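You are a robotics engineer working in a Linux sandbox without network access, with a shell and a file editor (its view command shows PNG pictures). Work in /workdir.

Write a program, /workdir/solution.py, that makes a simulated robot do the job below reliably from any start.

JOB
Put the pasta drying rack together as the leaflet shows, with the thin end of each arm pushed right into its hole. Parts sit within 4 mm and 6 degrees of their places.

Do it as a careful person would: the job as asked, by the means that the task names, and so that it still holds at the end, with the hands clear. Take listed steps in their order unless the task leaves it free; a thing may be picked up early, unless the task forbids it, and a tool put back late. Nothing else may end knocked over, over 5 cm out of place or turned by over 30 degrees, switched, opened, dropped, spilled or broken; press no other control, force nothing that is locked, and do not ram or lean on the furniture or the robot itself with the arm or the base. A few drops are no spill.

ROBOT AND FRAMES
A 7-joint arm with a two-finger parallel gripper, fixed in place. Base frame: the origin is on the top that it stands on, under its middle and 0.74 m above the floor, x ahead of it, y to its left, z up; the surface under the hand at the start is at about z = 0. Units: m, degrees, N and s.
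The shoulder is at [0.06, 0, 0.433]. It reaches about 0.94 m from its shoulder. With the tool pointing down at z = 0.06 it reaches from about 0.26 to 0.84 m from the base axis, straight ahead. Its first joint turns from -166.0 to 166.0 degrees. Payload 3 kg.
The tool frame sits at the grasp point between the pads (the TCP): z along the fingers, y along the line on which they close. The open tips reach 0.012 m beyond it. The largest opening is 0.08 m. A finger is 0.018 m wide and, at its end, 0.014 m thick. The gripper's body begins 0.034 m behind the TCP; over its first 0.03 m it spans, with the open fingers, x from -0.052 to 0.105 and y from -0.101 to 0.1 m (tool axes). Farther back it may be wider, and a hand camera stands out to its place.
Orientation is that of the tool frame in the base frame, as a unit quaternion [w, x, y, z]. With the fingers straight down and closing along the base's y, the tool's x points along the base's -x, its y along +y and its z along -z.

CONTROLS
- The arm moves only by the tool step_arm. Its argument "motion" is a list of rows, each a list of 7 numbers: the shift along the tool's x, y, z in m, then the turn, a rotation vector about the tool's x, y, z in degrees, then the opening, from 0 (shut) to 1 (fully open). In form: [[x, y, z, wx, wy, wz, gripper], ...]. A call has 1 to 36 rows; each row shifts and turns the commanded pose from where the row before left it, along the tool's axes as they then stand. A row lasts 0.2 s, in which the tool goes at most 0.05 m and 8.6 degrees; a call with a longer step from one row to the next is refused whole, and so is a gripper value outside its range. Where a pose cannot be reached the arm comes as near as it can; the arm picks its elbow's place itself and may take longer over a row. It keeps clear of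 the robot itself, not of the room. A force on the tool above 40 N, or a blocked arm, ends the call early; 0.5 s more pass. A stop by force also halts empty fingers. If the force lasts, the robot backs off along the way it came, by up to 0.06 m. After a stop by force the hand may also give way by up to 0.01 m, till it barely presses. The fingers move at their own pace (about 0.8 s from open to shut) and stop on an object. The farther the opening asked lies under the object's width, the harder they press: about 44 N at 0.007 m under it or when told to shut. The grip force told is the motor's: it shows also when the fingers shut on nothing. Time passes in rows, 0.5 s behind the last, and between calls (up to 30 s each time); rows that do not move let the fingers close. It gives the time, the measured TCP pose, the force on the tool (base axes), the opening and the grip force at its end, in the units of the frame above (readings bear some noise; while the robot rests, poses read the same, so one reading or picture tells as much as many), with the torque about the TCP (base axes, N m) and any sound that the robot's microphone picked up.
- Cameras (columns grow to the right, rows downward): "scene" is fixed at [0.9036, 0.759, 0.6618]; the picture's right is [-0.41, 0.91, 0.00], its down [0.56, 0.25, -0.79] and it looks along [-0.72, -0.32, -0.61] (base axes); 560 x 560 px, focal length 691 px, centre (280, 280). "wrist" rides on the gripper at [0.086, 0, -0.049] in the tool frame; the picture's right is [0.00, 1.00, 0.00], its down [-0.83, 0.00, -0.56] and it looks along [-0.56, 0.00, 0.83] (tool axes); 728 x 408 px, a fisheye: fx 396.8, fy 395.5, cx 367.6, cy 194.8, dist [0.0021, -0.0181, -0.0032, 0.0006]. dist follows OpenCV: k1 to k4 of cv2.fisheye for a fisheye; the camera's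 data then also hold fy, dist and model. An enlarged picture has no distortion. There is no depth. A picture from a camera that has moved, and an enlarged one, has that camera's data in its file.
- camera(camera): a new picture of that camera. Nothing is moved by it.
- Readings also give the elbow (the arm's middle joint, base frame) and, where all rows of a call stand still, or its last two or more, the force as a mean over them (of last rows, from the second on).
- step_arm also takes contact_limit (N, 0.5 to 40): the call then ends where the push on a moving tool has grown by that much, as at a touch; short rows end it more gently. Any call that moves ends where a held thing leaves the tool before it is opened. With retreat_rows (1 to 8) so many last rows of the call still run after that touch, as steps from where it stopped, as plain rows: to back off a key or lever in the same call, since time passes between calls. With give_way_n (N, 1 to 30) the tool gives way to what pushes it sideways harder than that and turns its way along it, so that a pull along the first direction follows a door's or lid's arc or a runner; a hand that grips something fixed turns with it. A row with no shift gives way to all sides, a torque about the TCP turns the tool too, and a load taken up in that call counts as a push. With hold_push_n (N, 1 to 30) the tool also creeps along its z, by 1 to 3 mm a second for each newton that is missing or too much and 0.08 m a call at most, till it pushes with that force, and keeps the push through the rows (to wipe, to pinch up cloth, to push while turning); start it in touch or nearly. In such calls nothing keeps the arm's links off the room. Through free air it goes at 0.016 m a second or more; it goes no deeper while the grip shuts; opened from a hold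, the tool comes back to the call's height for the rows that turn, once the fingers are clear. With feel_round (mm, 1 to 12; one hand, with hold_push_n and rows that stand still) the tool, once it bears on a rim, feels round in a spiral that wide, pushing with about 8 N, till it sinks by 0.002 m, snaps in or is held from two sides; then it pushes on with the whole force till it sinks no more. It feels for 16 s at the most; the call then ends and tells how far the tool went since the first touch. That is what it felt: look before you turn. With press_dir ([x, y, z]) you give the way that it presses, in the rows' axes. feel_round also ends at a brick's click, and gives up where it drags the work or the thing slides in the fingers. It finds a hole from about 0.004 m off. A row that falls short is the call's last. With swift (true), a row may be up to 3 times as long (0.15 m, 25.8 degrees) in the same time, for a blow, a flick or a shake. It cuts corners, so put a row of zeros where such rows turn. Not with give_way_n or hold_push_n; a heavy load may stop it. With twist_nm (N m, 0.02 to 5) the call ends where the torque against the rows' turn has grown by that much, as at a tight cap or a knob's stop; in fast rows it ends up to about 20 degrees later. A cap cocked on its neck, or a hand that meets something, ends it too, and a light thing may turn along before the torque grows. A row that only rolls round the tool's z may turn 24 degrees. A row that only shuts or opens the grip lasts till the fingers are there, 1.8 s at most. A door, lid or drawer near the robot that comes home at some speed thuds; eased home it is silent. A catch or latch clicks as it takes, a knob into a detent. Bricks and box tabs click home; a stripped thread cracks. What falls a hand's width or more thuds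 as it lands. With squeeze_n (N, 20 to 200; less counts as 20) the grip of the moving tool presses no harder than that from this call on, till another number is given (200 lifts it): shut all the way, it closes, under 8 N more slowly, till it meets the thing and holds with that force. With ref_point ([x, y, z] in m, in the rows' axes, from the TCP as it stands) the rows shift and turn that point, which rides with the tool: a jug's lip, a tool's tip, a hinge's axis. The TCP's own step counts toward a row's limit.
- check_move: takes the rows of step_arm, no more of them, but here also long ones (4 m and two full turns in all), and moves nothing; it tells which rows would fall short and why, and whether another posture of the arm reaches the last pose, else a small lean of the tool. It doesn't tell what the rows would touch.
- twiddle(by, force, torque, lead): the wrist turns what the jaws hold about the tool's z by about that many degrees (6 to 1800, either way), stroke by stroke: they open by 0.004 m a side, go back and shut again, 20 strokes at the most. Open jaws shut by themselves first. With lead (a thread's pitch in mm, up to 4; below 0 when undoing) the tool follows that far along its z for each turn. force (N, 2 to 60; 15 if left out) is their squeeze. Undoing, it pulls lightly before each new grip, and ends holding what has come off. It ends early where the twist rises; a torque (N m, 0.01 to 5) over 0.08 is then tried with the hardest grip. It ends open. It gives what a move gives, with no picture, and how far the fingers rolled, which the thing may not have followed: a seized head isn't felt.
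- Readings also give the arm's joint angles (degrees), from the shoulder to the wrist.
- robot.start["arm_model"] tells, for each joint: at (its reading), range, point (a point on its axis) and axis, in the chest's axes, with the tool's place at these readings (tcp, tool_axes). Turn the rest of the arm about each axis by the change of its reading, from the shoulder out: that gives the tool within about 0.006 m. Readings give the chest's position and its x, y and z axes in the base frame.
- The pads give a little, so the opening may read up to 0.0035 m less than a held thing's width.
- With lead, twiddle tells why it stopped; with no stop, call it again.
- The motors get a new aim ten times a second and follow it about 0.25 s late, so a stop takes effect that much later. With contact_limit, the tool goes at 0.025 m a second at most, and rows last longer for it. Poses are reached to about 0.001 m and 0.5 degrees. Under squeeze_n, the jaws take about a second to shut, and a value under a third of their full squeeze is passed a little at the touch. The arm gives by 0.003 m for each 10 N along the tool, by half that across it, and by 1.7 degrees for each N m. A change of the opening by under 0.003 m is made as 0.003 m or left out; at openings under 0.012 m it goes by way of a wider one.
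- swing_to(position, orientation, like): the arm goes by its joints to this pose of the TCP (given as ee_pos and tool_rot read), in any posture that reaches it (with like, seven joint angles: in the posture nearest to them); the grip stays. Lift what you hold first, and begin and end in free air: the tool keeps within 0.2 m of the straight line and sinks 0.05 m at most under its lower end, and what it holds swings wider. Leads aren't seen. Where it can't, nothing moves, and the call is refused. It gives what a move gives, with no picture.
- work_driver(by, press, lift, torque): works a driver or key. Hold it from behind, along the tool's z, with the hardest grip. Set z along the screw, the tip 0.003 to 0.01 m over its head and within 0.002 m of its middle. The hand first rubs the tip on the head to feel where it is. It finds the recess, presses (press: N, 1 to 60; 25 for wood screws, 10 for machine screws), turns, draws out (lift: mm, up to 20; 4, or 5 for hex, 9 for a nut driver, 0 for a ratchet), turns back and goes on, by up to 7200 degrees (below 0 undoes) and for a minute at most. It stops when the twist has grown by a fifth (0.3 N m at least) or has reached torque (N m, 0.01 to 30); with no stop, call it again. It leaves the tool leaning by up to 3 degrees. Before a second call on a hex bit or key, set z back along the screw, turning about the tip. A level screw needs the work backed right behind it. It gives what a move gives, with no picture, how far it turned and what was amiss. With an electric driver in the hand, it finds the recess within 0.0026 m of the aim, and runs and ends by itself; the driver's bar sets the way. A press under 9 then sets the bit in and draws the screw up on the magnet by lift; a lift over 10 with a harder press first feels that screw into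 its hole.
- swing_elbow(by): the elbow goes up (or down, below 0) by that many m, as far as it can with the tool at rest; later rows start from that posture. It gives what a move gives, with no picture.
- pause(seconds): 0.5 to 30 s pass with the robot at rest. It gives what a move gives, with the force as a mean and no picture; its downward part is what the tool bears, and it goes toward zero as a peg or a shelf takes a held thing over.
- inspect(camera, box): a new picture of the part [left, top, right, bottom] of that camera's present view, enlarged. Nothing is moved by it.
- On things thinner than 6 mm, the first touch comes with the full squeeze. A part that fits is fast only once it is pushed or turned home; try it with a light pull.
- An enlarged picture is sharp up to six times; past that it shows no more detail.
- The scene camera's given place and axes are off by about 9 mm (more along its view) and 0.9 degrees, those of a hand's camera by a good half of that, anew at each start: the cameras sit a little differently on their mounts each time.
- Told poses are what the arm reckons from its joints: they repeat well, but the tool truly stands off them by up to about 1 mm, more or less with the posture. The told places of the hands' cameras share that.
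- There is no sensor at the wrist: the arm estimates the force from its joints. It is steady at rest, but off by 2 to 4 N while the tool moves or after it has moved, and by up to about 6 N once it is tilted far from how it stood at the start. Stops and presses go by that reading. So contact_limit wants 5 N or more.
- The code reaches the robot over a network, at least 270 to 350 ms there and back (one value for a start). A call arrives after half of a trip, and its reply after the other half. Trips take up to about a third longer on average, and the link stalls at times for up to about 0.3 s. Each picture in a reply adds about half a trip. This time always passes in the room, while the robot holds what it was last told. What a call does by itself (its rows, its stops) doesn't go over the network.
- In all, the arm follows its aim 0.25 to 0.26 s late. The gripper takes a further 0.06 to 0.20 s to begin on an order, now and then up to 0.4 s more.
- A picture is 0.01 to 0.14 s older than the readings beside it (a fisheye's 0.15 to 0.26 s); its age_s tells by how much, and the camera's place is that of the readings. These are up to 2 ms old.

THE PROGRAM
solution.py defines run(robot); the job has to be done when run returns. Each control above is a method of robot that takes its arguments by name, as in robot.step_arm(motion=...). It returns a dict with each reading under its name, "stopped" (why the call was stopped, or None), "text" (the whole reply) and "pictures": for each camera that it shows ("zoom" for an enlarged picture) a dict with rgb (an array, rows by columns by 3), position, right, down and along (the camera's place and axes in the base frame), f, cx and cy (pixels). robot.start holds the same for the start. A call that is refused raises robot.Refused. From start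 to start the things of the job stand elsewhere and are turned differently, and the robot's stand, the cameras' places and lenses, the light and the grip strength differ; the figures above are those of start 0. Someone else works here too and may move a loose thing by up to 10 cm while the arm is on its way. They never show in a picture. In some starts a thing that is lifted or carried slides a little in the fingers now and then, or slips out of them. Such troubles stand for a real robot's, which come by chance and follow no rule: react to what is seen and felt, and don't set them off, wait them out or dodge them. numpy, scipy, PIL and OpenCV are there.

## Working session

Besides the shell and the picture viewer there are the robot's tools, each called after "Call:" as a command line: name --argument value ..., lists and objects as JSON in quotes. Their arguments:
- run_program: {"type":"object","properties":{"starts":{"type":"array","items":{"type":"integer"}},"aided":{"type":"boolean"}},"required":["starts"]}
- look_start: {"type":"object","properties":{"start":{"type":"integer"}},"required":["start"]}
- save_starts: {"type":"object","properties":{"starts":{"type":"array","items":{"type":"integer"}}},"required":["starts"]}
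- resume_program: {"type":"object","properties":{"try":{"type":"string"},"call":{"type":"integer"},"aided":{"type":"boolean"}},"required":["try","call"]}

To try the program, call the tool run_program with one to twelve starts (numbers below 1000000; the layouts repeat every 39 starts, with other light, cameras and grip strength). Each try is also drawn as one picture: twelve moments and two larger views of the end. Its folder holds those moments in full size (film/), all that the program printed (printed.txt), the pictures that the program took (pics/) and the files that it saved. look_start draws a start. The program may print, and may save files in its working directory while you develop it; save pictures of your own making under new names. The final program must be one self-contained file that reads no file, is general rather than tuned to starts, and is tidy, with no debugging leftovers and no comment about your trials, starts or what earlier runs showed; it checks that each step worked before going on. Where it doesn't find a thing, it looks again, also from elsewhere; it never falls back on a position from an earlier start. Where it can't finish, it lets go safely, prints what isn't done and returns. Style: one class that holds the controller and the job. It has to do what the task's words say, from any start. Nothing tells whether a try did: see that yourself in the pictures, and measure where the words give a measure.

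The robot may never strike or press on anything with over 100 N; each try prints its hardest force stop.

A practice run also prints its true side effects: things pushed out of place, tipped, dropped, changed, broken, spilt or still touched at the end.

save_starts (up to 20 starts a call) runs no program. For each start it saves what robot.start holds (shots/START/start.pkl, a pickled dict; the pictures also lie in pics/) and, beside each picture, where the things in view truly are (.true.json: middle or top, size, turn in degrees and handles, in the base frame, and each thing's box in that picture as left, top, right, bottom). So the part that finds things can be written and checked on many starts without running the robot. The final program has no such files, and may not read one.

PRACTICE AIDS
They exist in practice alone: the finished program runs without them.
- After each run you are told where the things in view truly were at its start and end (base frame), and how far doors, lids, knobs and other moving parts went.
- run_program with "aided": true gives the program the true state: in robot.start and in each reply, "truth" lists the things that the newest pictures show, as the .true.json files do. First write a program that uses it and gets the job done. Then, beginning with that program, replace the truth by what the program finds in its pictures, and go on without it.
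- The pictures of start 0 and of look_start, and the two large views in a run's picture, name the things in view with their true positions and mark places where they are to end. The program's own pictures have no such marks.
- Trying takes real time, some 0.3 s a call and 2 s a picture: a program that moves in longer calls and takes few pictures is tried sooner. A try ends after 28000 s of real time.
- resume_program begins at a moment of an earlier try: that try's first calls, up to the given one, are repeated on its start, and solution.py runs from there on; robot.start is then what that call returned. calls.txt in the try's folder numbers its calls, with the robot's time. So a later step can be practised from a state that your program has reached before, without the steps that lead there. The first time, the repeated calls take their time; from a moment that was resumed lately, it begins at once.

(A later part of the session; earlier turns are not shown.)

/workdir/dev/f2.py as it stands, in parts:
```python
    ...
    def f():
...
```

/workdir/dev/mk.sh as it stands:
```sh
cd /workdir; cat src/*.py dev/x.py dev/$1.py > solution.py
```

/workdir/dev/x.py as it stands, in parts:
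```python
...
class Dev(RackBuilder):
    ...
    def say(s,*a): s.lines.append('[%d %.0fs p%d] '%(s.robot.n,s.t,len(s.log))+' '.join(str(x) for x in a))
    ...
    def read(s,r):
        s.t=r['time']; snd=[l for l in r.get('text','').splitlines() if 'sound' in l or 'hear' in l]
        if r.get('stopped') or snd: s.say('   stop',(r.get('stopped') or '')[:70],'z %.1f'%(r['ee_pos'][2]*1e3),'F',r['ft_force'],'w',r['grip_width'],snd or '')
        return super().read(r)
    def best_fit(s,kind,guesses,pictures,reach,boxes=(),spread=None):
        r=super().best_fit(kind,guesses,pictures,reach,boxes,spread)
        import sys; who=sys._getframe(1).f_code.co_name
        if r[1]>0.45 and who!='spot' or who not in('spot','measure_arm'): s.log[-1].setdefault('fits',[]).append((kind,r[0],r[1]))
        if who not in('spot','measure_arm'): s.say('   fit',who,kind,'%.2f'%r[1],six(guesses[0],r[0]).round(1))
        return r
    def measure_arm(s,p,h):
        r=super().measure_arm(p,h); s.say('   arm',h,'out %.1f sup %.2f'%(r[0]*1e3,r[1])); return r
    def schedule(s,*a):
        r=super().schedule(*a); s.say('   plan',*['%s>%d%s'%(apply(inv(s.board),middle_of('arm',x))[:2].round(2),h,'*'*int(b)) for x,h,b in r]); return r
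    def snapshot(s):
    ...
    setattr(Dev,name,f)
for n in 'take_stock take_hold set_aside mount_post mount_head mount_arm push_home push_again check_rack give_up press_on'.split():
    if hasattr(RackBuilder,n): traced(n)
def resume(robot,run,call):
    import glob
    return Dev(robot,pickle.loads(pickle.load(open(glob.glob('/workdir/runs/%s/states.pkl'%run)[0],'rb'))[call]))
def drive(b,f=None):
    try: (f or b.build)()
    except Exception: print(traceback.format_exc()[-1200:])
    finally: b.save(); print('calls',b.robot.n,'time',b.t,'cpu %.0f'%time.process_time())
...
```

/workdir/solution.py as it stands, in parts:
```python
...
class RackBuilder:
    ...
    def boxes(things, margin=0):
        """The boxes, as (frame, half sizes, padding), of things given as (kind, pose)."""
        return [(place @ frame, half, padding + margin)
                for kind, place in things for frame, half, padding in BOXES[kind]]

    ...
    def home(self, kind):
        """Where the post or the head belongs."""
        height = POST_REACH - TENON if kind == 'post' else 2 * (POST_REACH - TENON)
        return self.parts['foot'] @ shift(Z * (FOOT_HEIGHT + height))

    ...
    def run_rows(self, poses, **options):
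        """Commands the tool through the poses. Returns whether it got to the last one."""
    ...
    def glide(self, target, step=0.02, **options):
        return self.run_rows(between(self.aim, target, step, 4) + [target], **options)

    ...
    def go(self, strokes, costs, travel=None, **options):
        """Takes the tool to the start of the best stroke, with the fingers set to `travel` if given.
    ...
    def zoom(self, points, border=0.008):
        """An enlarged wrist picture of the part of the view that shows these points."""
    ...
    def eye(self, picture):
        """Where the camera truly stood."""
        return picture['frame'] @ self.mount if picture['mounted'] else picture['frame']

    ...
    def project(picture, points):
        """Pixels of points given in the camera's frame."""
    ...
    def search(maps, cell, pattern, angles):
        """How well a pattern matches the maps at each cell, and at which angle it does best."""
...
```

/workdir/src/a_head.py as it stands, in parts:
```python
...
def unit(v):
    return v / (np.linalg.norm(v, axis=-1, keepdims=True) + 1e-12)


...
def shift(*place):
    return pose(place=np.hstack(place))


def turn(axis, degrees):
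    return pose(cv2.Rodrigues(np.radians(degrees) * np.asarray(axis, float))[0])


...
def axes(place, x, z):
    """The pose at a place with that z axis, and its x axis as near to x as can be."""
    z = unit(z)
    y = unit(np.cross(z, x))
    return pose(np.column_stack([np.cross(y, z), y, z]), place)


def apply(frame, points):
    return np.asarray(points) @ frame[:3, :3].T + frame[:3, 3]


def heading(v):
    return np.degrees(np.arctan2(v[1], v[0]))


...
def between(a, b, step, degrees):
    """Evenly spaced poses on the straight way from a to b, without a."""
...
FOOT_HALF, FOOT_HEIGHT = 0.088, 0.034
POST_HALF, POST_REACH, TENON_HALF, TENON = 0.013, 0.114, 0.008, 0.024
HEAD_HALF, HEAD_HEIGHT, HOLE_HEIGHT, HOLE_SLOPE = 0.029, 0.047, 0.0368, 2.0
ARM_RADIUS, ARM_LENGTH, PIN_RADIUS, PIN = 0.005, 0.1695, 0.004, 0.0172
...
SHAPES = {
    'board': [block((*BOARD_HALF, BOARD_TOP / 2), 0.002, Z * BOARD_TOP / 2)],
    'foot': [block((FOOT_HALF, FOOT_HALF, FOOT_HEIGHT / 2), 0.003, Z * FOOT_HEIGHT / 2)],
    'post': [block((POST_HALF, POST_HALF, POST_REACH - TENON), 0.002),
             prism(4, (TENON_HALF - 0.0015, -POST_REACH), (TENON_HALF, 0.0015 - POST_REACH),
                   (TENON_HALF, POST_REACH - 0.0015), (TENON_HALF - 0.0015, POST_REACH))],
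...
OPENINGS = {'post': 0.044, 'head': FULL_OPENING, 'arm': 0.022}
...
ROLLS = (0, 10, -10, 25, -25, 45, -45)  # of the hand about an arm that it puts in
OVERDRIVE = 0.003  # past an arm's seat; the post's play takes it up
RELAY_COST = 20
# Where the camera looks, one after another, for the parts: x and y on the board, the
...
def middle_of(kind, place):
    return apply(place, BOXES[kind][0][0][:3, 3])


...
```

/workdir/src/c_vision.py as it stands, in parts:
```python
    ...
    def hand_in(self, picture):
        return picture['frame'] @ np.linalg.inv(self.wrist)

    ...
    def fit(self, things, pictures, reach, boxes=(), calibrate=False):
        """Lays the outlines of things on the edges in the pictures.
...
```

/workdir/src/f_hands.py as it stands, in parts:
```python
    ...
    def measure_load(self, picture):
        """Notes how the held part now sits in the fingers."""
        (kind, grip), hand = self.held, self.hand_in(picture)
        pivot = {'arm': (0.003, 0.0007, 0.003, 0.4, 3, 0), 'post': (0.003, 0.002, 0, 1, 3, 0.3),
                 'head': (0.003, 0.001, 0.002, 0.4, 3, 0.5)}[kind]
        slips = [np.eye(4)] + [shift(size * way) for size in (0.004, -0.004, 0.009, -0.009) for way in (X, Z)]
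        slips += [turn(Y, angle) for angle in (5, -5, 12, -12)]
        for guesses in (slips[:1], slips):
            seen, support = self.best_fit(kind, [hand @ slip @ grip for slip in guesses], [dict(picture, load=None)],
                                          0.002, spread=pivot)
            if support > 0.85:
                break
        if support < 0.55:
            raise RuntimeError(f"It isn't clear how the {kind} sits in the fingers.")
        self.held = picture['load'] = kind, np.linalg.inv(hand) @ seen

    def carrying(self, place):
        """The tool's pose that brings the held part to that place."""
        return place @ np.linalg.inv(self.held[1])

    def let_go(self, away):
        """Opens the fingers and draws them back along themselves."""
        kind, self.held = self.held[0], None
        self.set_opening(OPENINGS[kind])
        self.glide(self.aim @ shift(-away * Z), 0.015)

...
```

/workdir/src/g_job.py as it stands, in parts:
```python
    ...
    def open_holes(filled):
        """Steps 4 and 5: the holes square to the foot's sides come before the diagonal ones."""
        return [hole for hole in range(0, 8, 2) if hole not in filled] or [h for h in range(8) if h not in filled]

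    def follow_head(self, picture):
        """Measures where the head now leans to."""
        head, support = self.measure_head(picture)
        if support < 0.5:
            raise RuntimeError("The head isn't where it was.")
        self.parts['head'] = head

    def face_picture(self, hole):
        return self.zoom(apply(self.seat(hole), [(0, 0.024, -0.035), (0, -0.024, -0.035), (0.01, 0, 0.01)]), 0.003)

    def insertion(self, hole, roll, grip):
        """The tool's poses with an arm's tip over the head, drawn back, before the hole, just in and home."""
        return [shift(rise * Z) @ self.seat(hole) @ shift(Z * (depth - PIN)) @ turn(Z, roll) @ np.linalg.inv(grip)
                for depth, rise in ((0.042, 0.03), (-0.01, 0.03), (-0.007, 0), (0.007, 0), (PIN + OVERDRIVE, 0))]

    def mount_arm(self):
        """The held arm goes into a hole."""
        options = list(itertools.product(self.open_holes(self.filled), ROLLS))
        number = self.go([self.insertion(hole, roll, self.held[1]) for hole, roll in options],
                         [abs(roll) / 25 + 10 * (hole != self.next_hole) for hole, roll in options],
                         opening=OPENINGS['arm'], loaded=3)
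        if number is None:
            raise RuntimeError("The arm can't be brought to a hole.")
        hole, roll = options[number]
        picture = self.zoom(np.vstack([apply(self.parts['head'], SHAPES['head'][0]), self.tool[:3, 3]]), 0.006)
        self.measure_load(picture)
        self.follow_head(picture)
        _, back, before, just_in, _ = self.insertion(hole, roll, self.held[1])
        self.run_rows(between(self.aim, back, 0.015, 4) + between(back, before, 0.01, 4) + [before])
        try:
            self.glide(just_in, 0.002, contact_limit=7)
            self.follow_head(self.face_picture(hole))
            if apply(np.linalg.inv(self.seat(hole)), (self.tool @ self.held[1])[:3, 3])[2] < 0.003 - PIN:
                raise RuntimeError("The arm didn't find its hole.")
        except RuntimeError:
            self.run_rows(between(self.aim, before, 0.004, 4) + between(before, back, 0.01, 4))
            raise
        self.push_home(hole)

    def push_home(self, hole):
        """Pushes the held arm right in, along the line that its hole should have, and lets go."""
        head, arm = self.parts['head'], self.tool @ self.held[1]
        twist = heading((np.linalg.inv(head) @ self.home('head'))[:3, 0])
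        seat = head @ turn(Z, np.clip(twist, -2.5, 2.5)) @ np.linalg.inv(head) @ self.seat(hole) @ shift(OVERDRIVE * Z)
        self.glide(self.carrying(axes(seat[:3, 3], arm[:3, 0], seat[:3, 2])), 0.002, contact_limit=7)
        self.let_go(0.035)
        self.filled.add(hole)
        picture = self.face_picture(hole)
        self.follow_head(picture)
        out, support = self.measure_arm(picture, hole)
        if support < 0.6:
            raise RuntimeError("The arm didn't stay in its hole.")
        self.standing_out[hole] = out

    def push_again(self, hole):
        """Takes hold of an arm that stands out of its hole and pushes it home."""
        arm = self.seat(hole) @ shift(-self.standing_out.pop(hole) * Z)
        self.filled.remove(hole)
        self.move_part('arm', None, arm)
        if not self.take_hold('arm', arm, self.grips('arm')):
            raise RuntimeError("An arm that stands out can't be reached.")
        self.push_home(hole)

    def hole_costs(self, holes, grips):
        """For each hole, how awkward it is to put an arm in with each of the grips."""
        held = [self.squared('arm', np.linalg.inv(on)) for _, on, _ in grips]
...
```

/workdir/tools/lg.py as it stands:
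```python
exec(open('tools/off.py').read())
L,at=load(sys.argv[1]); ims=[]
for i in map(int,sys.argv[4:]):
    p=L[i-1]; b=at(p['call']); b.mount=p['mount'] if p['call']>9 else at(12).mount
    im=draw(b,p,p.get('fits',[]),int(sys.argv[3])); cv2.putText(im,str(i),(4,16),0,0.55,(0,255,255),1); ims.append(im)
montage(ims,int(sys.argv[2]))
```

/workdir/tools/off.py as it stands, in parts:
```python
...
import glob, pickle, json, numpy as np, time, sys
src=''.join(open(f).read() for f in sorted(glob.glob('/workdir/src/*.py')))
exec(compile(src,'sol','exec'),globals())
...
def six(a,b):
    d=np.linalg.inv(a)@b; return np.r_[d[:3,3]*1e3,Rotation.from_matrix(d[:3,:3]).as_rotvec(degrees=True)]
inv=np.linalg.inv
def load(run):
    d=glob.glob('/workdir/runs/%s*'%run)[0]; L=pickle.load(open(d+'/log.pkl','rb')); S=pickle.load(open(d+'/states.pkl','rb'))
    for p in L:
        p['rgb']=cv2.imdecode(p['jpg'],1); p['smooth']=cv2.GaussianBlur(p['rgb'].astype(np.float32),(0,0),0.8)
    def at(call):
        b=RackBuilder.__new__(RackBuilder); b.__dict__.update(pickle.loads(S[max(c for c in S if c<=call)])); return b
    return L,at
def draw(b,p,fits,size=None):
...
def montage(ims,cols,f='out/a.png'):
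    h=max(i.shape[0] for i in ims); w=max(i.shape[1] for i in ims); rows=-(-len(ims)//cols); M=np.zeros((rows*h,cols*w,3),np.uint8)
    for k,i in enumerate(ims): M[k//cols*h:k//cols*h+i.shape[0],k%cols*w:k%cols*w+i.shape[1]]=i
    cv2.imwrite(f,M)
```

View /workdir/out/a.png

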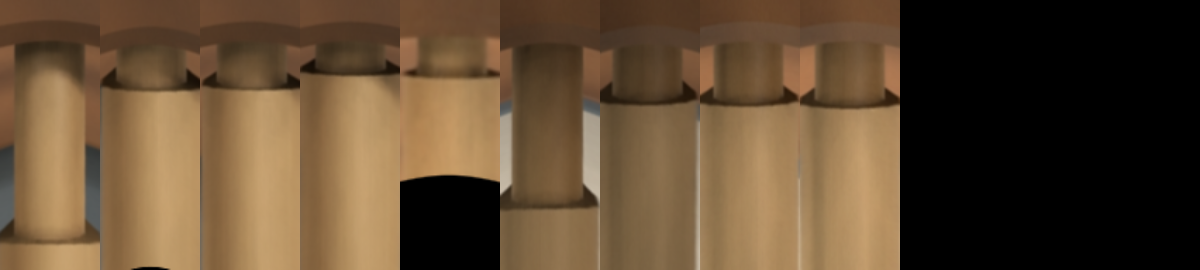

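```bash
cd /workdir; cat > tools/ih2.py <<'E'
exec(open('tools/off.py').read())
_,at=load('017'); b=at(69); g0=b.held[1]
ims=[]
for run,idx in (('017',[16,26]),('018',[1]),('019',[1,2,3,4,5])):
    L,_=load(run)
    for i in idx:
        p=dict(L[i-1],load=None); hand=b.hand_in(p); out=[]
        for a in (-4,0,4,8,12):
            (s,sup),=b.fit([('arm',hand@turn(Y,a)@g0,(0.005,0.0007,0.003,0.4,6,0))],[p],0.002)
            v=six(g0,inv(hand)@s); out.append('%.1f,%.1f,%.1f(%.2f)'%(v[0],v[2],v[4],sup))
        print(run,i,p['width'],*out)
        if run!='017' and i<4: ims.append(draw(b,p,[('arm',s)],300))
montage(ims,4)
E
python tools/ih2.py
```

```text
017 16 0.0088 2.6,0.5,2.9(0.98) 2.8,0.5,3.4(0.99) 3.1,0.5,3.8(0.99) 3.3,0.5,4.3(0.99) 3.6,0.5,4.8(0.97)
017 26 0.0088 1.6,0.2,3.2(0.98) 1.9,0.2,3.7(0.99) 2.1,0.2,4.2(0.99) 2.3,0.2,4.7(0.98) 2.6,0.1,5.2(0.97)
018 1 0.0088 2.5,0.5,2.8(0.98) 2.7,0.5,3.3(0.99) 3.0,0.5,3.7(0.99) 3.2,0.5,4.2(0.99) 3.5,0.5,4.7(0.97)
019 1 0.0088 6.2,0.3,6.9(0.95) 6.4,0.3,7.3(0.98) 6.7,0.3,7.7(0.99) 6.9,0.3,8.3(0.99) 7.2,0.3,8.7(0.99)
019 2 0.0088 6.0,0.3,6.9(0.94) 6.2,0.3,7.5(0.98) 6.5,0.3,8.0(0.99) 6.7,0.3,8.4(0.99) 7.0,0.3,8.9(0.98)
019 3 0.0088 6.0,0.3,7.0(0.94) 6.3,0.3,7.5(0.98) 6.5,0.3,8.0(0.99) 6.8,0.3,8.6(0.99) 7.0,0.3,9.1(0.98)
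019 4 0.0088 6.2,0.3,7.5(0.93) 6.5,0.3,8.2(0.98) 6.7,0.3,8.6(0.99) 7.0,0.3,9.1(0.99) 7.2,0.3,9.6(0.99)
019 5 0.0088 6.3,0.3,7.8(0.94) 6.6,0.3,8.4(0.97) 6.8,0.3,8.9(0.99) 7.0,0.3,9.4(0.98) 7.3,0.2,9.8(0.98)
```

View /workdir/out/a.png

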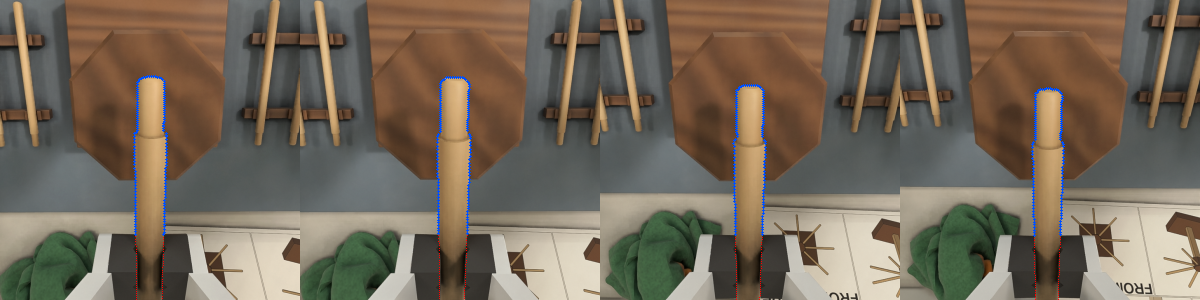

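```bash
cd /workdir; cat > tools/ed.py <<'E'
def sub(f,a,b):
    f='/workdir/'+f; s=open(f).read(); assert s.count(a)==1,(f,a,s.count(a)); open(f,'w').write(s.replace(a,b))
def method(name,new):
    import glob,re
    for f in glob.glob('/workdir/src/*.py'):
        s=open(f).read(); m=re.search(r'(    @staticmethod\n)?    def %s\('%name,s)
        if m:
            e=re.search(r'\n(\n    def |\n    @|\n    # ----|\n\ndef )|\Z',s[m.end():]); j=m.end()+e.start()
            open(f,'w').write(s[:m.start()]+new.strip('\n')+(s[j:] or '\n')); return
    raise KeyError(name)
E
python - <<'E'
exec(open('tools/ed.py').read())
method('seat','''
    def seat(self, hole, slope=HOLE_SLOPE, out=0):
        """Where the arm of that hole belongs. The even holes lie square to the foot's sides."""
        mouth = self.parts['head'] @ turn(Z, 45 * hole) @ shift(HEAD_HALF, 0, HOLE_HEIGHT)
        return mouth @ turn(Y, -90 - slope) @ shift((PIN - out) * Z)
''')
method('measure_head','''
    def measure_head(self, picture, whole=True):
        """The head's pose on the post, which has some play, and how well it fits the picture.

        Only a picture of the whole head tells its height.
        """
        head = self.parts['head'] if 'head' in self.fixed else self.home('head')
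        guesses = [shift(0.004 * way) @ head for way in (0 * X, X, Y, -X, -Y, X + Y, X - Y, Y - X, -X - Y)]
        spread = (0.003, 0.003, 0.001 if whole else 0.0001, 0.1, 0.1, 2)
        head, support = self.best_fit('head', guesses, [picture], 0.002, spread=spread)
        return axes(head[:3, 3], head[:3, 0], head[:3, 3] - self.post_pivot()), support

    def post_pivot(self):
        return apply(self.parts['foot'], Z * (FOOT_HEIGHT - TENON / 2))
''')
method('measure_arm','''
    def shoulder_gap(self, picture, hole):
        """How far an arm's shoulder stands off the head: the first sharp edge on the way in along the arm."""
        outs, angles = np.arange(0.016, -0.001, -0.0001), np.radians(np.arange(-70, 71, 2))
        skin = np.dstack(np.broadcast_arrays(ARM_RADIUS * np.cos(angles), ARM_RADIUS * np.sin(angles),
                                             -PIN - outs[:, None]))
        pixels = np.float32(self.project(picture, apply(np.linalg.inv(self.eye(picture)) @ self.seat(hole, 0), skin)))
        shade = np.log(5 + cv2.remap(picture['smooth'], pixels[..., 0], pixels[..., 1], cv2.INTER_LINEAR,
                                     borderMode=cv2.BORDER_REPLICATE))
        change = np.abs(shade[4:] - shade[:-4]).mean((1, 2))
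        first = np.argmax(change >= min(0.16, 0.7 * change.max()))
        return outs[2 + first + np.argmax(change[first:first + 6])]

    def measure_arm(self, picture, hole):
        """How far the arm of a hole stands out of it, and how well it fits the picture."""
        out = self.shoulder_gap(picture, hole)
        return out, self.best_fit('arm', [self.seat(hole, -SAG * out, out)], [picture], 0.002,
                                  self.boxes([('head', self.parts['head'])], 0.0005), (0.001, 0.001, 0.001, 2, 2, 0))[1]
''')
sub('src/f_hands.py','''        self.held = picture['load'] = kind, np.linalg.inv(hand) @ seen
''','''        for _ in range(3 if kind == 'arm' else 1):
            seen, _ = self.fit([(kind, seen, pivot)], [dict(picture, load=None)], 0.0006)[0]
        self.held = picture['load'] = kind, np.linalg.inv(hand) @ seen
''')
sub('src/f_hands.py',"{'arm': (0.003, 0.0007, 0.003, 0.4, 3, 0)","{'arm': (0.005, 0.0007, 0.003, 0.4, 5, 0)")
sub('src/a_head.py','''OVERDRIVE = 0.003  # past an arm's seat; the post's play takes it up
''','''ENTRY_SLOPE = 4.0  # a little steeper than the hole, which tips up as the post gives
SAG = 500  # degrees that a free arm hangs for each m that it stands out
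''')
method('follow_head','''
    def follow_head(self, picture, whole=False):
        """Measures where the head now leans to."""
        head, support = self.measure_head(picture, whole)
        if support < 0.4:
            raise RuntimeError("The head isn't where it was.")
        self.parts['head'] = head
''')
method('insertion','''
    def insertion(self, hole, roll, grip):
        """The tool's poses with an arm's tip over the head, drawn back, before the hole, just in and past home."""
        return [shift(rise * Z) @ self.seat(hole, ENTRY_SLOPE, PIN - depth) @ turn(Z, roll) @ np.linalg.inv(grip)
                for depth, rise in ((0.042, 0.03), (-0.01, 0.03), (-0.007, 0), (0.007, 0), (PIN + 0.006, 0))]
''')
method('mount_arm','''
    def mount_arm(self):
        """The held arm goes into a hole."""
        options = list(itertools.product(self.open_holes(self.filled), ROLLS))
        number = self.go([self.insertion(hole, roll, self.held[1]) for hole, roll in options],
                         [abs(roll) / 25 + 10 * (hole != self.next_hole) for hole, roll in options],
                         opening=OPENINGS['arm'], loaded=3)
        if number is None:
            raise RuntimeError("The arm can't be brought to a hole.")
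        hole, roll = options[number]
        picture = self.zoom(np.vstack([apply(self.parts['head'], SHAPES['head'][0]), self.tool[:3, 3]]), 0.006)
        self.measure_load(picture)
        self.follow_head(picture, whole=True)
        _, back, before, just_in, _ = self.insertion(hole, roll, self.held[1])
        self.run_rows(between(self.aim, back, 0.015, 4) + between(back, before, 0.01, 4) + [before])
        rest = self.parts['head']
        try:
            self.glide(just_in, 0.002, contact_limit=7)
            self.follow_head(self.face_picture(hole))
            if apply(np.linalg.inv(self.seat(hole)), (self.tool @ self.held[1])[:3, 3])[2] < 0.002 - PIN:
                raise RuntimeError("The arm didn't find its hole.")
        except RuntimeError:
            self.run_rows(between(self.aim, before, 0.004, 4) + between(before, back, 0.01, 4))
            raise
        finally:
            self.parts['head'] = rest
        self.push_home(hole)
''')
method('push_home','''
    def push_home(self, hole):
        """Pushes the held arm right in, easing it up and down so that it doesn't bind, and lets go."""
        rest, pivot = self.parts['head'], self.post_pivot()
        twist = heading((np.linalg.inv(rest) @ self.home('head'))[:3, 0])
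        seat = rest @ turn(Z, np.clip(twist, -2.5, 2.5)) @ np.linalg.inv(rest) @ self.seat(hole, ENTRY_SLOPE)
        target = self.carrying(axes(seat[:3, 3], (self.tool @ self.held[1])[:3, 0], seat[:3, 2]))
        for lean in (0.8, 1.4, 2.0):
            give = shift(pivot) @ turn(unit(np.cross(Z, seat[:3, 2])), lean) @ shift(-pivot)
            eased = [shift(0.001 * rise * Z) @ give @ target for rise in (0, 1, 1, 0, -1, -1, 0, 0)]
            self.run_rows(between(self.aim, give @ target, 0.002, 1) + eased, contact_limit=7)
            self.parts['head'] = give @ rest
            picture = self.face_picture(hole)
            self.follow_head(picture)
            if self.shoulder_gap(picture, hole) < 0.001:
                break
        self.let_go(0.035)
        self.filled.add(hole)
        self.parts['head'] = rest
        picture = self.face_picture(hole)
        self.follow_head(picture)
        out, support = self.measure_arm(picture, hole)
        if support < 0.6:
            raise RuntimeError("The arm didn't stay in its hole.")
        self.standing_out[hole] = out
''')
sub('src/g_job.py','''        arm = self.seat(hole) @ shift(-self.standing_out.pop(hole) * Z)
''','''        out = self.standing_out.pop(hole)
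        arm = self.seat(hole, -SAG * out, out)
''')
sub('dev/x.py','''    def schedule(s,*a):''','''    def shoulder_gap(s,p,h):
        import sys
        r=super().shoulder_gap(p,h)
        if sys._getframe(1).f_code.co_name!='measure_arm': s.say('   gap',h,'%.1f'%(r*1e3))
        return r
    def schedule(s,*a):''')
sub('dev/x.py',"""        r=super().measure_arm(p,h); s.say('   arm',h,'out %.1f sup %.2f'%(r[0]*1e3,r[1])); return r""","""        r=super().measure_arm(p,h)
        if r[1]>0.4 or h in s.filled: s.say('   arm',h,'out %.1f sup %.2f'%(r[0]*1e3,r[1]))
        return r""")
E
cat > dev/f3.py <<'E'
def run(robot):
    drive(resume(robot,'017_start9',69))
E
sh dev/mk.sh f3; python -c "import ast;ast.parse(open('solution.py').read())"
```

```text
(no output)
```

Call:
resume_program --try "017_start9" --call 69 --aided true

```text
start 9: the program ran to its end; ended at 522 s after 171 calls; force stops 0; side effects: none; picture: runs/020_start9/film.png
truly, at the start (base frame, m): rack foot middle [0.561, -0.217, 0.029], turned -45.0 degrees; rack post middle [0.55, 0.013, 0.025], turned 44.0 degrees; rack head middle [0.767, -0.214, 0.036], turned -48.0 degrees; rack arm middle [0.462, -0.112, 0.029], turned -135.0 degrees; rack arm middle [0.43, -0.08, 0.029], turned -135.0 degrees; rack arm middle [0.398, -0.048, 0.029], turned -135.0 degrees; rack arm middle [0.366, -0.017, 0.029], turned -135.0 degrees; rack arm middle [0.668, -0.316, 0.029], turned -135.0 degrees; rack arm middle [0.7, -0.348, 0.029], turned -135.0 degrees; rack arm middle [0.732, -0.379, 0.029], turned -135.0 degrees; rack arm middle [0.764, -0.411, 0.029], turned -135.0 degrees; drying rack board middle [0.597, -0.181, 0.014], turned -45.0 degrees; drying rack leaflet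 middle [0.65, 0.162, 0.133], turned -47.0 degrees
truly, at the end (base frame, m): rack foot middle [0.561, -0.217, 0.029], turned -45.0 degrees; rack post middle [0.562, -0.217, 0.136], turned 45.0 degrees; rack head middle [0.562, -0.217, 0.25], turned -45.0 degrees; rack arm middle [0.462, -0.112, 0.029], turned -135.0 degrees; rack arm middle [0.43, -0.08, 0.029], turned -135.0 degrees; rack arm middle [0.398, -0.048, 0.029], turned -135.0 degrees; rack arm middle [0.366, -0.017, 0.029], turned -135.0 degrees; rack arm middle [0.285, -0.239, 0.005], turned -45.0 degrees; rack arm middle [0.7, -0.348, 0.029], turned -135.0 degrees; rack arm middle [0.63, -0.148, 0.262], turned 45.0 degrees; rack arm middle [0.456, -0.492, 0.005], turned -45.0 degrees; drying rack board middle [0.597, -0.182, 0.014], turned -45.0 degrees
[76] The arm didn't find its hole.
[149] It isn't clear how the arm sits in the fingers.
[163] It isn't clear how the arm sits in the fingers.
[177] It isn't clear how the arm sits in the fingers.
[191] It isn't clear how the arm sits in the fingers.
[205] It isn't clear how the arm sits in the fingers.
[220] It isn't clear how the arm sits in the fingers.
[235] It isn't clear how the arm sits in the fingers.
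It isn't clear how the arm sits in the fingers.
Not done: 7 of the 8 arms are not seen right in their holes.
calls 240 time 522.2 cpu 94
```

```bash
cd /workdir; grep -v "take_hold\|plan\|held" runs/020_start9/trace.txt | cut -c1-130 | sed 's/   */ /g' | head -100
```

```text
[69 156s p0] mount_arm
[72 162s p1] fit measure_load arm 0.99 [ 2.1 0.8 0.4 -0.2 2.4 0. ]
[72 162s p1] fit measure_head head 0.92 [ 0. 0.5 -0.2 -0. -0. -0. ]
[75 168s p2] fit measure_head head 0.89 [-0.1 -4.2 0.1 0. 0. 0.1]
[76 172s p2] SETBACK The arm didn't find its hole.
[76 172s p2] take_stock
[83 181s p5] check_rack
[85 184s p6] fit measure_head head 0.82 [0.7 0.4 0.2 0. 0. 0.4]
[85 184s p6] stock ['foot', 'post', 'head'] 7 fixed {'post', 'head'} set() mount [ -1.1 -0.9 -10.4 0.2 -0.1 0. ]
[85 184s p6] mount_arm
[87 198s p7] fit measure_load arm 0.99 [ 2.2 0. -0.3 -0. 2.6 -0. ]
[87 198s p7] fit measure_head head 0.97 [-0.9 0.1 -0.1 0. -0. -0.3]
[90 204s p8] fit measure_head head 0.97 [ 0.2 0. 0. 0. 0. -0.2]
[90 204s p8] push_home 2
[92 208s p9] fit measure_head head 0.63 [-0.4 -0. -0. 0. -0. -0.2]
[92 208s p9] gap 2 1.2
[94 212s p10] fit measure_head head 0.62 [-0.6 0.1 -0. 0. -0. -0.3]
[94 212s p10] gap 2 1.2
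[96 216s p11] fit measure_head head 0.61 [-0.4 0.2 -0. 0. -0. -0.3]
[96 216s p11] gap 2 1.1
[99 221s p12] fit measure_head head 0.99 [ 0.2 0.2 -0. -0. -0. -0.1]
[99 221s p12] arm 2 out 2.5 sup 0.98
[99 221s p12] push_again 2
[104 230s p13] push_home 2
[106 234s p14] fit measure_head head 0.94 [-0.2 -2.7 0.1 0. -0. 0.2]
[106 234s p14] gap 2 2.7
[108 238s p15] fit measure_head head 0.91 [-0.1 -2.8 0.1 0. -0. 0.2]
[108 238s p15] gap 2 2.6
[110 242s p16] fit measure_head head 0.94 [-0.7 -2.7 0.2 0. 0. 0.2]
[110 242s p16] gap 2 2.5
[113 246s p17] fit measure_head head 0.87 [-0.1 -0.2 0. 0. -0. 0.1]
[113 246s p17] arm 2 out 2.7 sup 0.98
[113 246s p17] push_again 2
[118 255s p18] push_home 2
[120 259s p19] fit measure_head head 0.96 [ 0.2 -2.3 0.1 0. -0. 0. ]
[120 259s p19] gap 2 2.6
[122 263s p20] fit measure_head head 0.93 [-0.2 -3. 0.2 0. 0. 0.1]
[122 263s p20] gap 2 2.6
[124 267s p21] fit measure_head head 0.95 [-0.2 -2.7 0.2 0. -0. -0. ]
[124 267s p21] gap 2 2.5
[127 271s p22] fit measure_head head 0.90 [-0.3 0.3 0. 0. 0. -0.1]
[127 271s p22] arm 2 out 1.7 sup 0.98
[134 291s p23] set_aside
[137 295s p24] fit measure_load arm 0.95 [ 6.8 0.7 2.8 -0.1 -0.1 0. ]
[139 300s p24] stop stopped in row 6: the force on the tool changed by as much as was aske z 15.0 F [-1.0, -0.3, 3.6] w 0.0088 
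[147 318s p25] set_aside
[149 321s p26] fit measure_load arm 0.15 [ 0.1 -0. 0.2 -0. -0.2 0. ]
[149 321s p26] fit measure_load arm 0.15 [ 0.1 -0. 0.2 -0. -0.2 0. ]
[149 321s p26] SETBACK It isn't clear how the arm sits in the fingers.
[149 321s p26] take_stock
[159 339s p29] check_rack
[161 342s p30] fit measure_head head 0.88 [ 0.7 1.1 0. -0. -0. -0.1]
[161 342s p30] arm 2 out 0.5 sup 0.98
[161 342s p30] stock ['foot', 'post', 'head'] 6 fixed {'post', 'head'} {2} mount [ -1.1 -0.9 -10.4 0.2 -0.1 0. ]
[161 342s p30] set_aside
[163 354s p31] fit measure_load arm 0.15 [ 0. -0. 0.2 -0. -0.2 0. ]
[163 354s p31] fit measure_load arm 0.18 [-1.1 -0.1 4. -0.1 1. 0. ]
[163 354s p31] SETBACK It isn't clear how the arm sits in the fingers.
[163 354s p31] take_stock
[173 373s p34] check_rack
[175 376s p35] fit measure_head head 0.84 [ 0.6 1. 0.2 -0. -0. -0. ]
[175 376s p35] arm 2 out 0.6 sup 0.97
[175 376s p35] stock ['foot', 'post', 'head'] 6 fixed {'post', 'head'} {2} mount [ -1.1 -0.9 -10.4 0.2 -0.1 0. ]
[175 376s p35] set_aside
[177 388s p36] fit measure_load arm 0.17 [ 0.1 0. 0.4 0. -0.4 -0. ]
[177 388s p36] fit measure_load arm 0.17 [ 0.1 0. 0.4 0. -0.4 -0. ]
[177 388s p36] SETBACK It isn't clear how the arm sits in the fingers.
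[177 388s p36] take_stock
[187 404s p39] check_rack
[189 408s p40] fit measure_head head 0.87 [ 0.9 0.8 -0. -0. 0. 0.1]
[189 408s p40] arm 2 out 0.6 sup 0.97
[189 408s p40] stock ['foot', 'post', 'head'] 6 fixed {'post', 'head'} {2} mount [ -1.1 -0.9 -10.4 0.2 -0.1 0. ]
[189 408s p40] set_aside
[191 419s p41] fit measure_load arm 0.14 [ 0.1 -0. 0.3 -0. -0.6 -0. ]
[191 419s p41] fit measure_load arm 0.14 [ 0.1 -0. 0.3 -0. -0.6 -0. ]
[191 419s p41] SETBACK It isn't clear how the arm sits in the fingers.
[191 419s p41] take_stock
[201 436s p44] check_rack
[203 439s p45] fit measure_head head 0.83 [-0.2 1.1 -0.1 -0. 0. -0. ]
[203 439s p45] arm 2 out 0.5 sup 0.98
[203 439s p45] stock ['foot', 'post', 'head'] 6 fixed {'post', 'head'} {2} mount [ -1.1 -0.9 -10.4 0.2 -0.1 0. ]
[203 439s p45] set_aside
[205 450s p46] fit measure_load arm 0.18 [ 0.3 0.1 0.6 0.1 -1.2 -0. ]
[205 450s p46] fit measure_load arm 0.18 [ 0.3 0.1 0.6 0.1 -1.2 -0. ]
[205 450s p46] SETBACK It isn't clear how the arm sits in the fingers.
[205 450s p46] take_stock
[216 467s p49] check_rack
[218 470s p50] fit measure_head head 0.86 [ 0.7 1.1 0. -0. 0. -0. ]
[218 470s p50] arm 2 out 0.5 sup 0.98
[218 470s p50] stock ['foot', 'post', 'head'] 6 fixed {'post', 'head'} {2} mount [ -1.1 -0.9 -10.4 0.2 -0.1 0. ]
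[218 470s p50] set_aside
[220 481s p51] fit measure_load arm 0.00 [ 0. 0. -0. 0. -0. -0.]
[220 481s p51] fit measure_load arm 0.16 [ 3.9 0.1 1. 0.1 0. -0. ]
[220 481s p51] SETBACK It isn't clear how the arm sits in the fingers.
[220 481s p51] take_stock
[231 499s p54] check_rack
[233 502s p55] fit measure_head head 0.87 [ 1. 1.2 -0.1 -0. 0. -0. ]
[233 502s p55] arm 2 out 0.6 sup 0.98
[233 502s p55] stock ['foot', 'post', 'head'] 6 fixed {'post', 'head'} {2} mount [ -1.1 -0.9 -10.4 0.2 -0.1 0. ]
[233 502s p55] set_aside
```

```bash
cd /workdir; python tools/lg.py 020 4 290 2 8 9 12 14 22 30 26; grep -n "held\|plan" runs/020_start9/trace.txt | cut -c1-150 | head -12
```

```text
26:[104 230s p13]    held True 0.0088 [63.  0. 23.  0. 72.  0.]
39:[118 255s p18]    held True 0.0088 [62.  0. 23.  0. 72.  0.]
49:[127 271s p22]    plan [-0.19 -0.04]>0 [-0.14 -0.04]>6 [-0.23 -0.04]>4 [ 0.2  -0.05]>3* [ 0.15 -0.05]>5* [-0.28 -0.04]>1 [-0.06 -0.32]>7*
51:[127 271s p22]    held False 0.0217 None
54:[133 289s p23]    held True 0.0088 [137.   0.  84.   0.  62.   0.]
58:[141 303s p24]    plan [-0.14 -0.04]>0 [-0.19 -0.04]>6 [-0.23 -0.04]>4 [ 0.2  -0.05]>3* [-0.06 -0.32]>5* [-0.28 -0.04]>7 [-0.18 -0.26]>1
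60:[141 303s p24]    held False 0.022 None
63:[146 316s p25]    held True 0.0088 [-154.    0.  -18.  138.    0. -115.]
```

View /workdir/out/a.png

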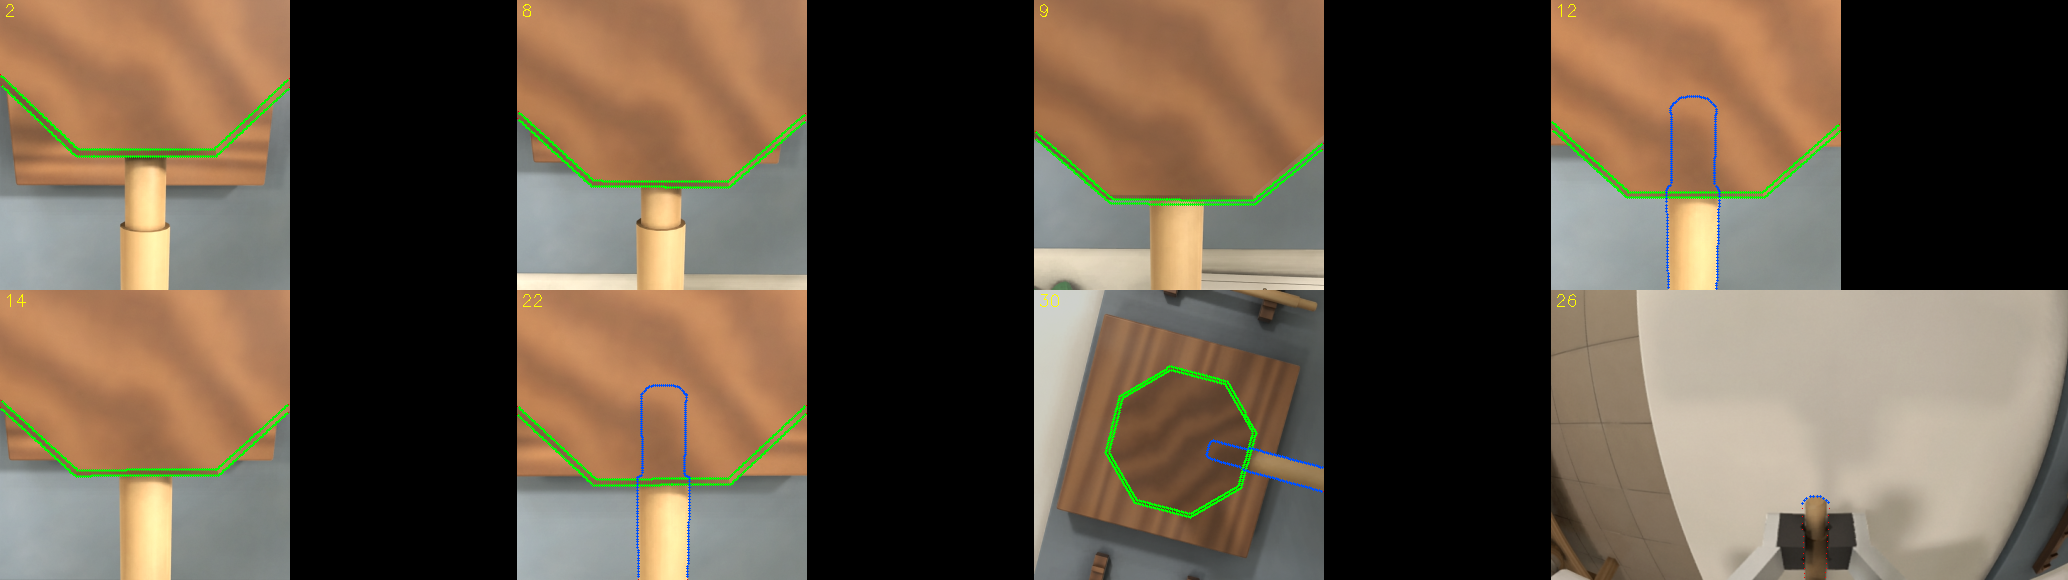

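```bash
cd /workdir; cat > tools/ih3.py <<'E'
exec(open('tools/off.py').read())
_,at=load('017'); b=at(69); g0=b.held[1]
L,at=load('020')
for i in (1,2,7,8,9,10,11):
    p=dict(L[i-1],load=None); hand=b.hand_in(p); head=[f[1] for f in p['fits'] if f[0]=='head'][0]; b.parts['head']=head
    s=hand@turn(Y,4)@g0
    for k in range(5): (s,sup),=b.fit([('arm',s,(0.005,0.0007,0.003,0.4,5,0))],[p],0.002 if k==0 else 0.0006,b.boxes([('head',head)],0.0005) if i not in(1,7) else [])
    v=six(g0,inv(hand)@s); m=inv(b.seat(2,2,PIN))@s
    print(i,'%.1f,%.1f,%.1f(%.2f)'%(v[0],v[2],v[4],sup),'tip rel mouth',six(np.eye(4),m),'head',six(b.home('head'),head)[:3])
E
python tools/ih3.py; sed -n 68,82p runs/020_start9/calls.txt | cut -c1-150
```

```text
1 2.2,0.4,2.7(0.99) tip rel mouth [31.183  1.81  41.825 -0.494  0.76  -0.056] head [ 0.453  0.916 -0.019]
2 1.9,0.4,2.0(0.99) tip rel mouth [-0.409  0.094  1.794 -0.128 -2.44   0.12 ] head [ 0.329 -3.263  0.062]
7 4.6,0.0,5.7(0.99) tip rel mouth [30.485 -0.778 40.558  0.208  1.092 -0.07 ] head [ 0.434  1.052 -0.125]
8 4.4,-0.0,5.6(1.00) tip rel mouth [-0.967  0.277  6.582  0.344 -2.22  -0.034] head [ 0.601  1.068 -0.094]
9 4.5,0.0,5.8(1.00) tip rel mouth [-0.311 -0.994 17.567  0.394 -1.963 -0.275] head [ 0.006 -1.672 -0.162]
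10 4.5,0.0,5.5(1.00) tip rel mouth [-0.647 -1.044 17.489  0.439 -2.15  -0.093] head [-0.206 -3.52  -0.203]
11 4.7,0.0,6.2(1.00) tip rel mouth [-0.342 -1.021 17.495  0.506 -1.321  0.103] head [-0.012 -5.477 -0.26 ]
68 154.4 s step_arm
69 156.2 s step_arm
70 159.6 s swing_to
71 162.1 s swing_to
72 162.4 s inspect
73 165.7 s step_arm
74 168.2 s step_arm
75 168.5 s inspect
76 171.7 s step_arm
77 173.5 s swing_to
78 173.8 s camera
79 177.1 s swing_to
80 177.4 s camera
81 179.6 s swing_to
82 181.1 s swing_to
```

```bash
cd /workdir; cat > tools/st2.py <<'E'
exec(open('tools/off.py').read())
L,at=load(sys.argv[1])
for c in map(int,sys.argv[2:]):
    b=at(c); print(c,'board',b.board[:3,3],heading(b.board[:3,0]).round(2))
    for a in b.loose_arms: print('  ',apply(inv(b.board),middle_of('arm',a))*1e3,'yaw %.1f slope %.1f'%(heading((inv(b.board)@a)[:3,2]),np.degrees(a[2,2])))
E
python tools/st2.py 020 69 127; python tools/lg.py 020 2 300 3 4 5
```

```text
69 board [ 0.596 -0.181 -0.   ] -44.88
   [189.909 -44.161  30.246] yaw 89.9 slope -0.2
   [-144.126  -44.574   30.216] yaw 90.0 slope -0.3
   [145.129 -45.01   29.925] yaw 89.8 slope -0.2
   [-233.495  -44.065   31.019] yaw 90.1 slope -0.3
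   [-188.8    -44.286   30.877] yaw 90.0 slope -0.2
   [-278.377  -43.953   30.986] yaw 90.0 slope -0.3
   [ -60. -320.    5.] yaw 180.0 slope 0.0
127 board [ 0.596 -0.181 -0.   ] -44.88
   [196.148 -47.924  16.197] yaw 90.1 slope 0.3
   [-278.714  -44.885   30.183] yaw 90.0 slope -0.0
   [-144.395  -44.877   29.61 ] yaw 89.9 slope 0.0
   [-189.138  -44.795   29.909] yaw 90.1 slope -0.2
   [148.884 -47.02   18.39 ] yaw 89.9 slope -0.3
   [-234.004  -44.623   29.884] yaw 90.0 slope -0.0
   [ -60.746 -324.919    4.887] yaw 0.0 slope -0.1
```

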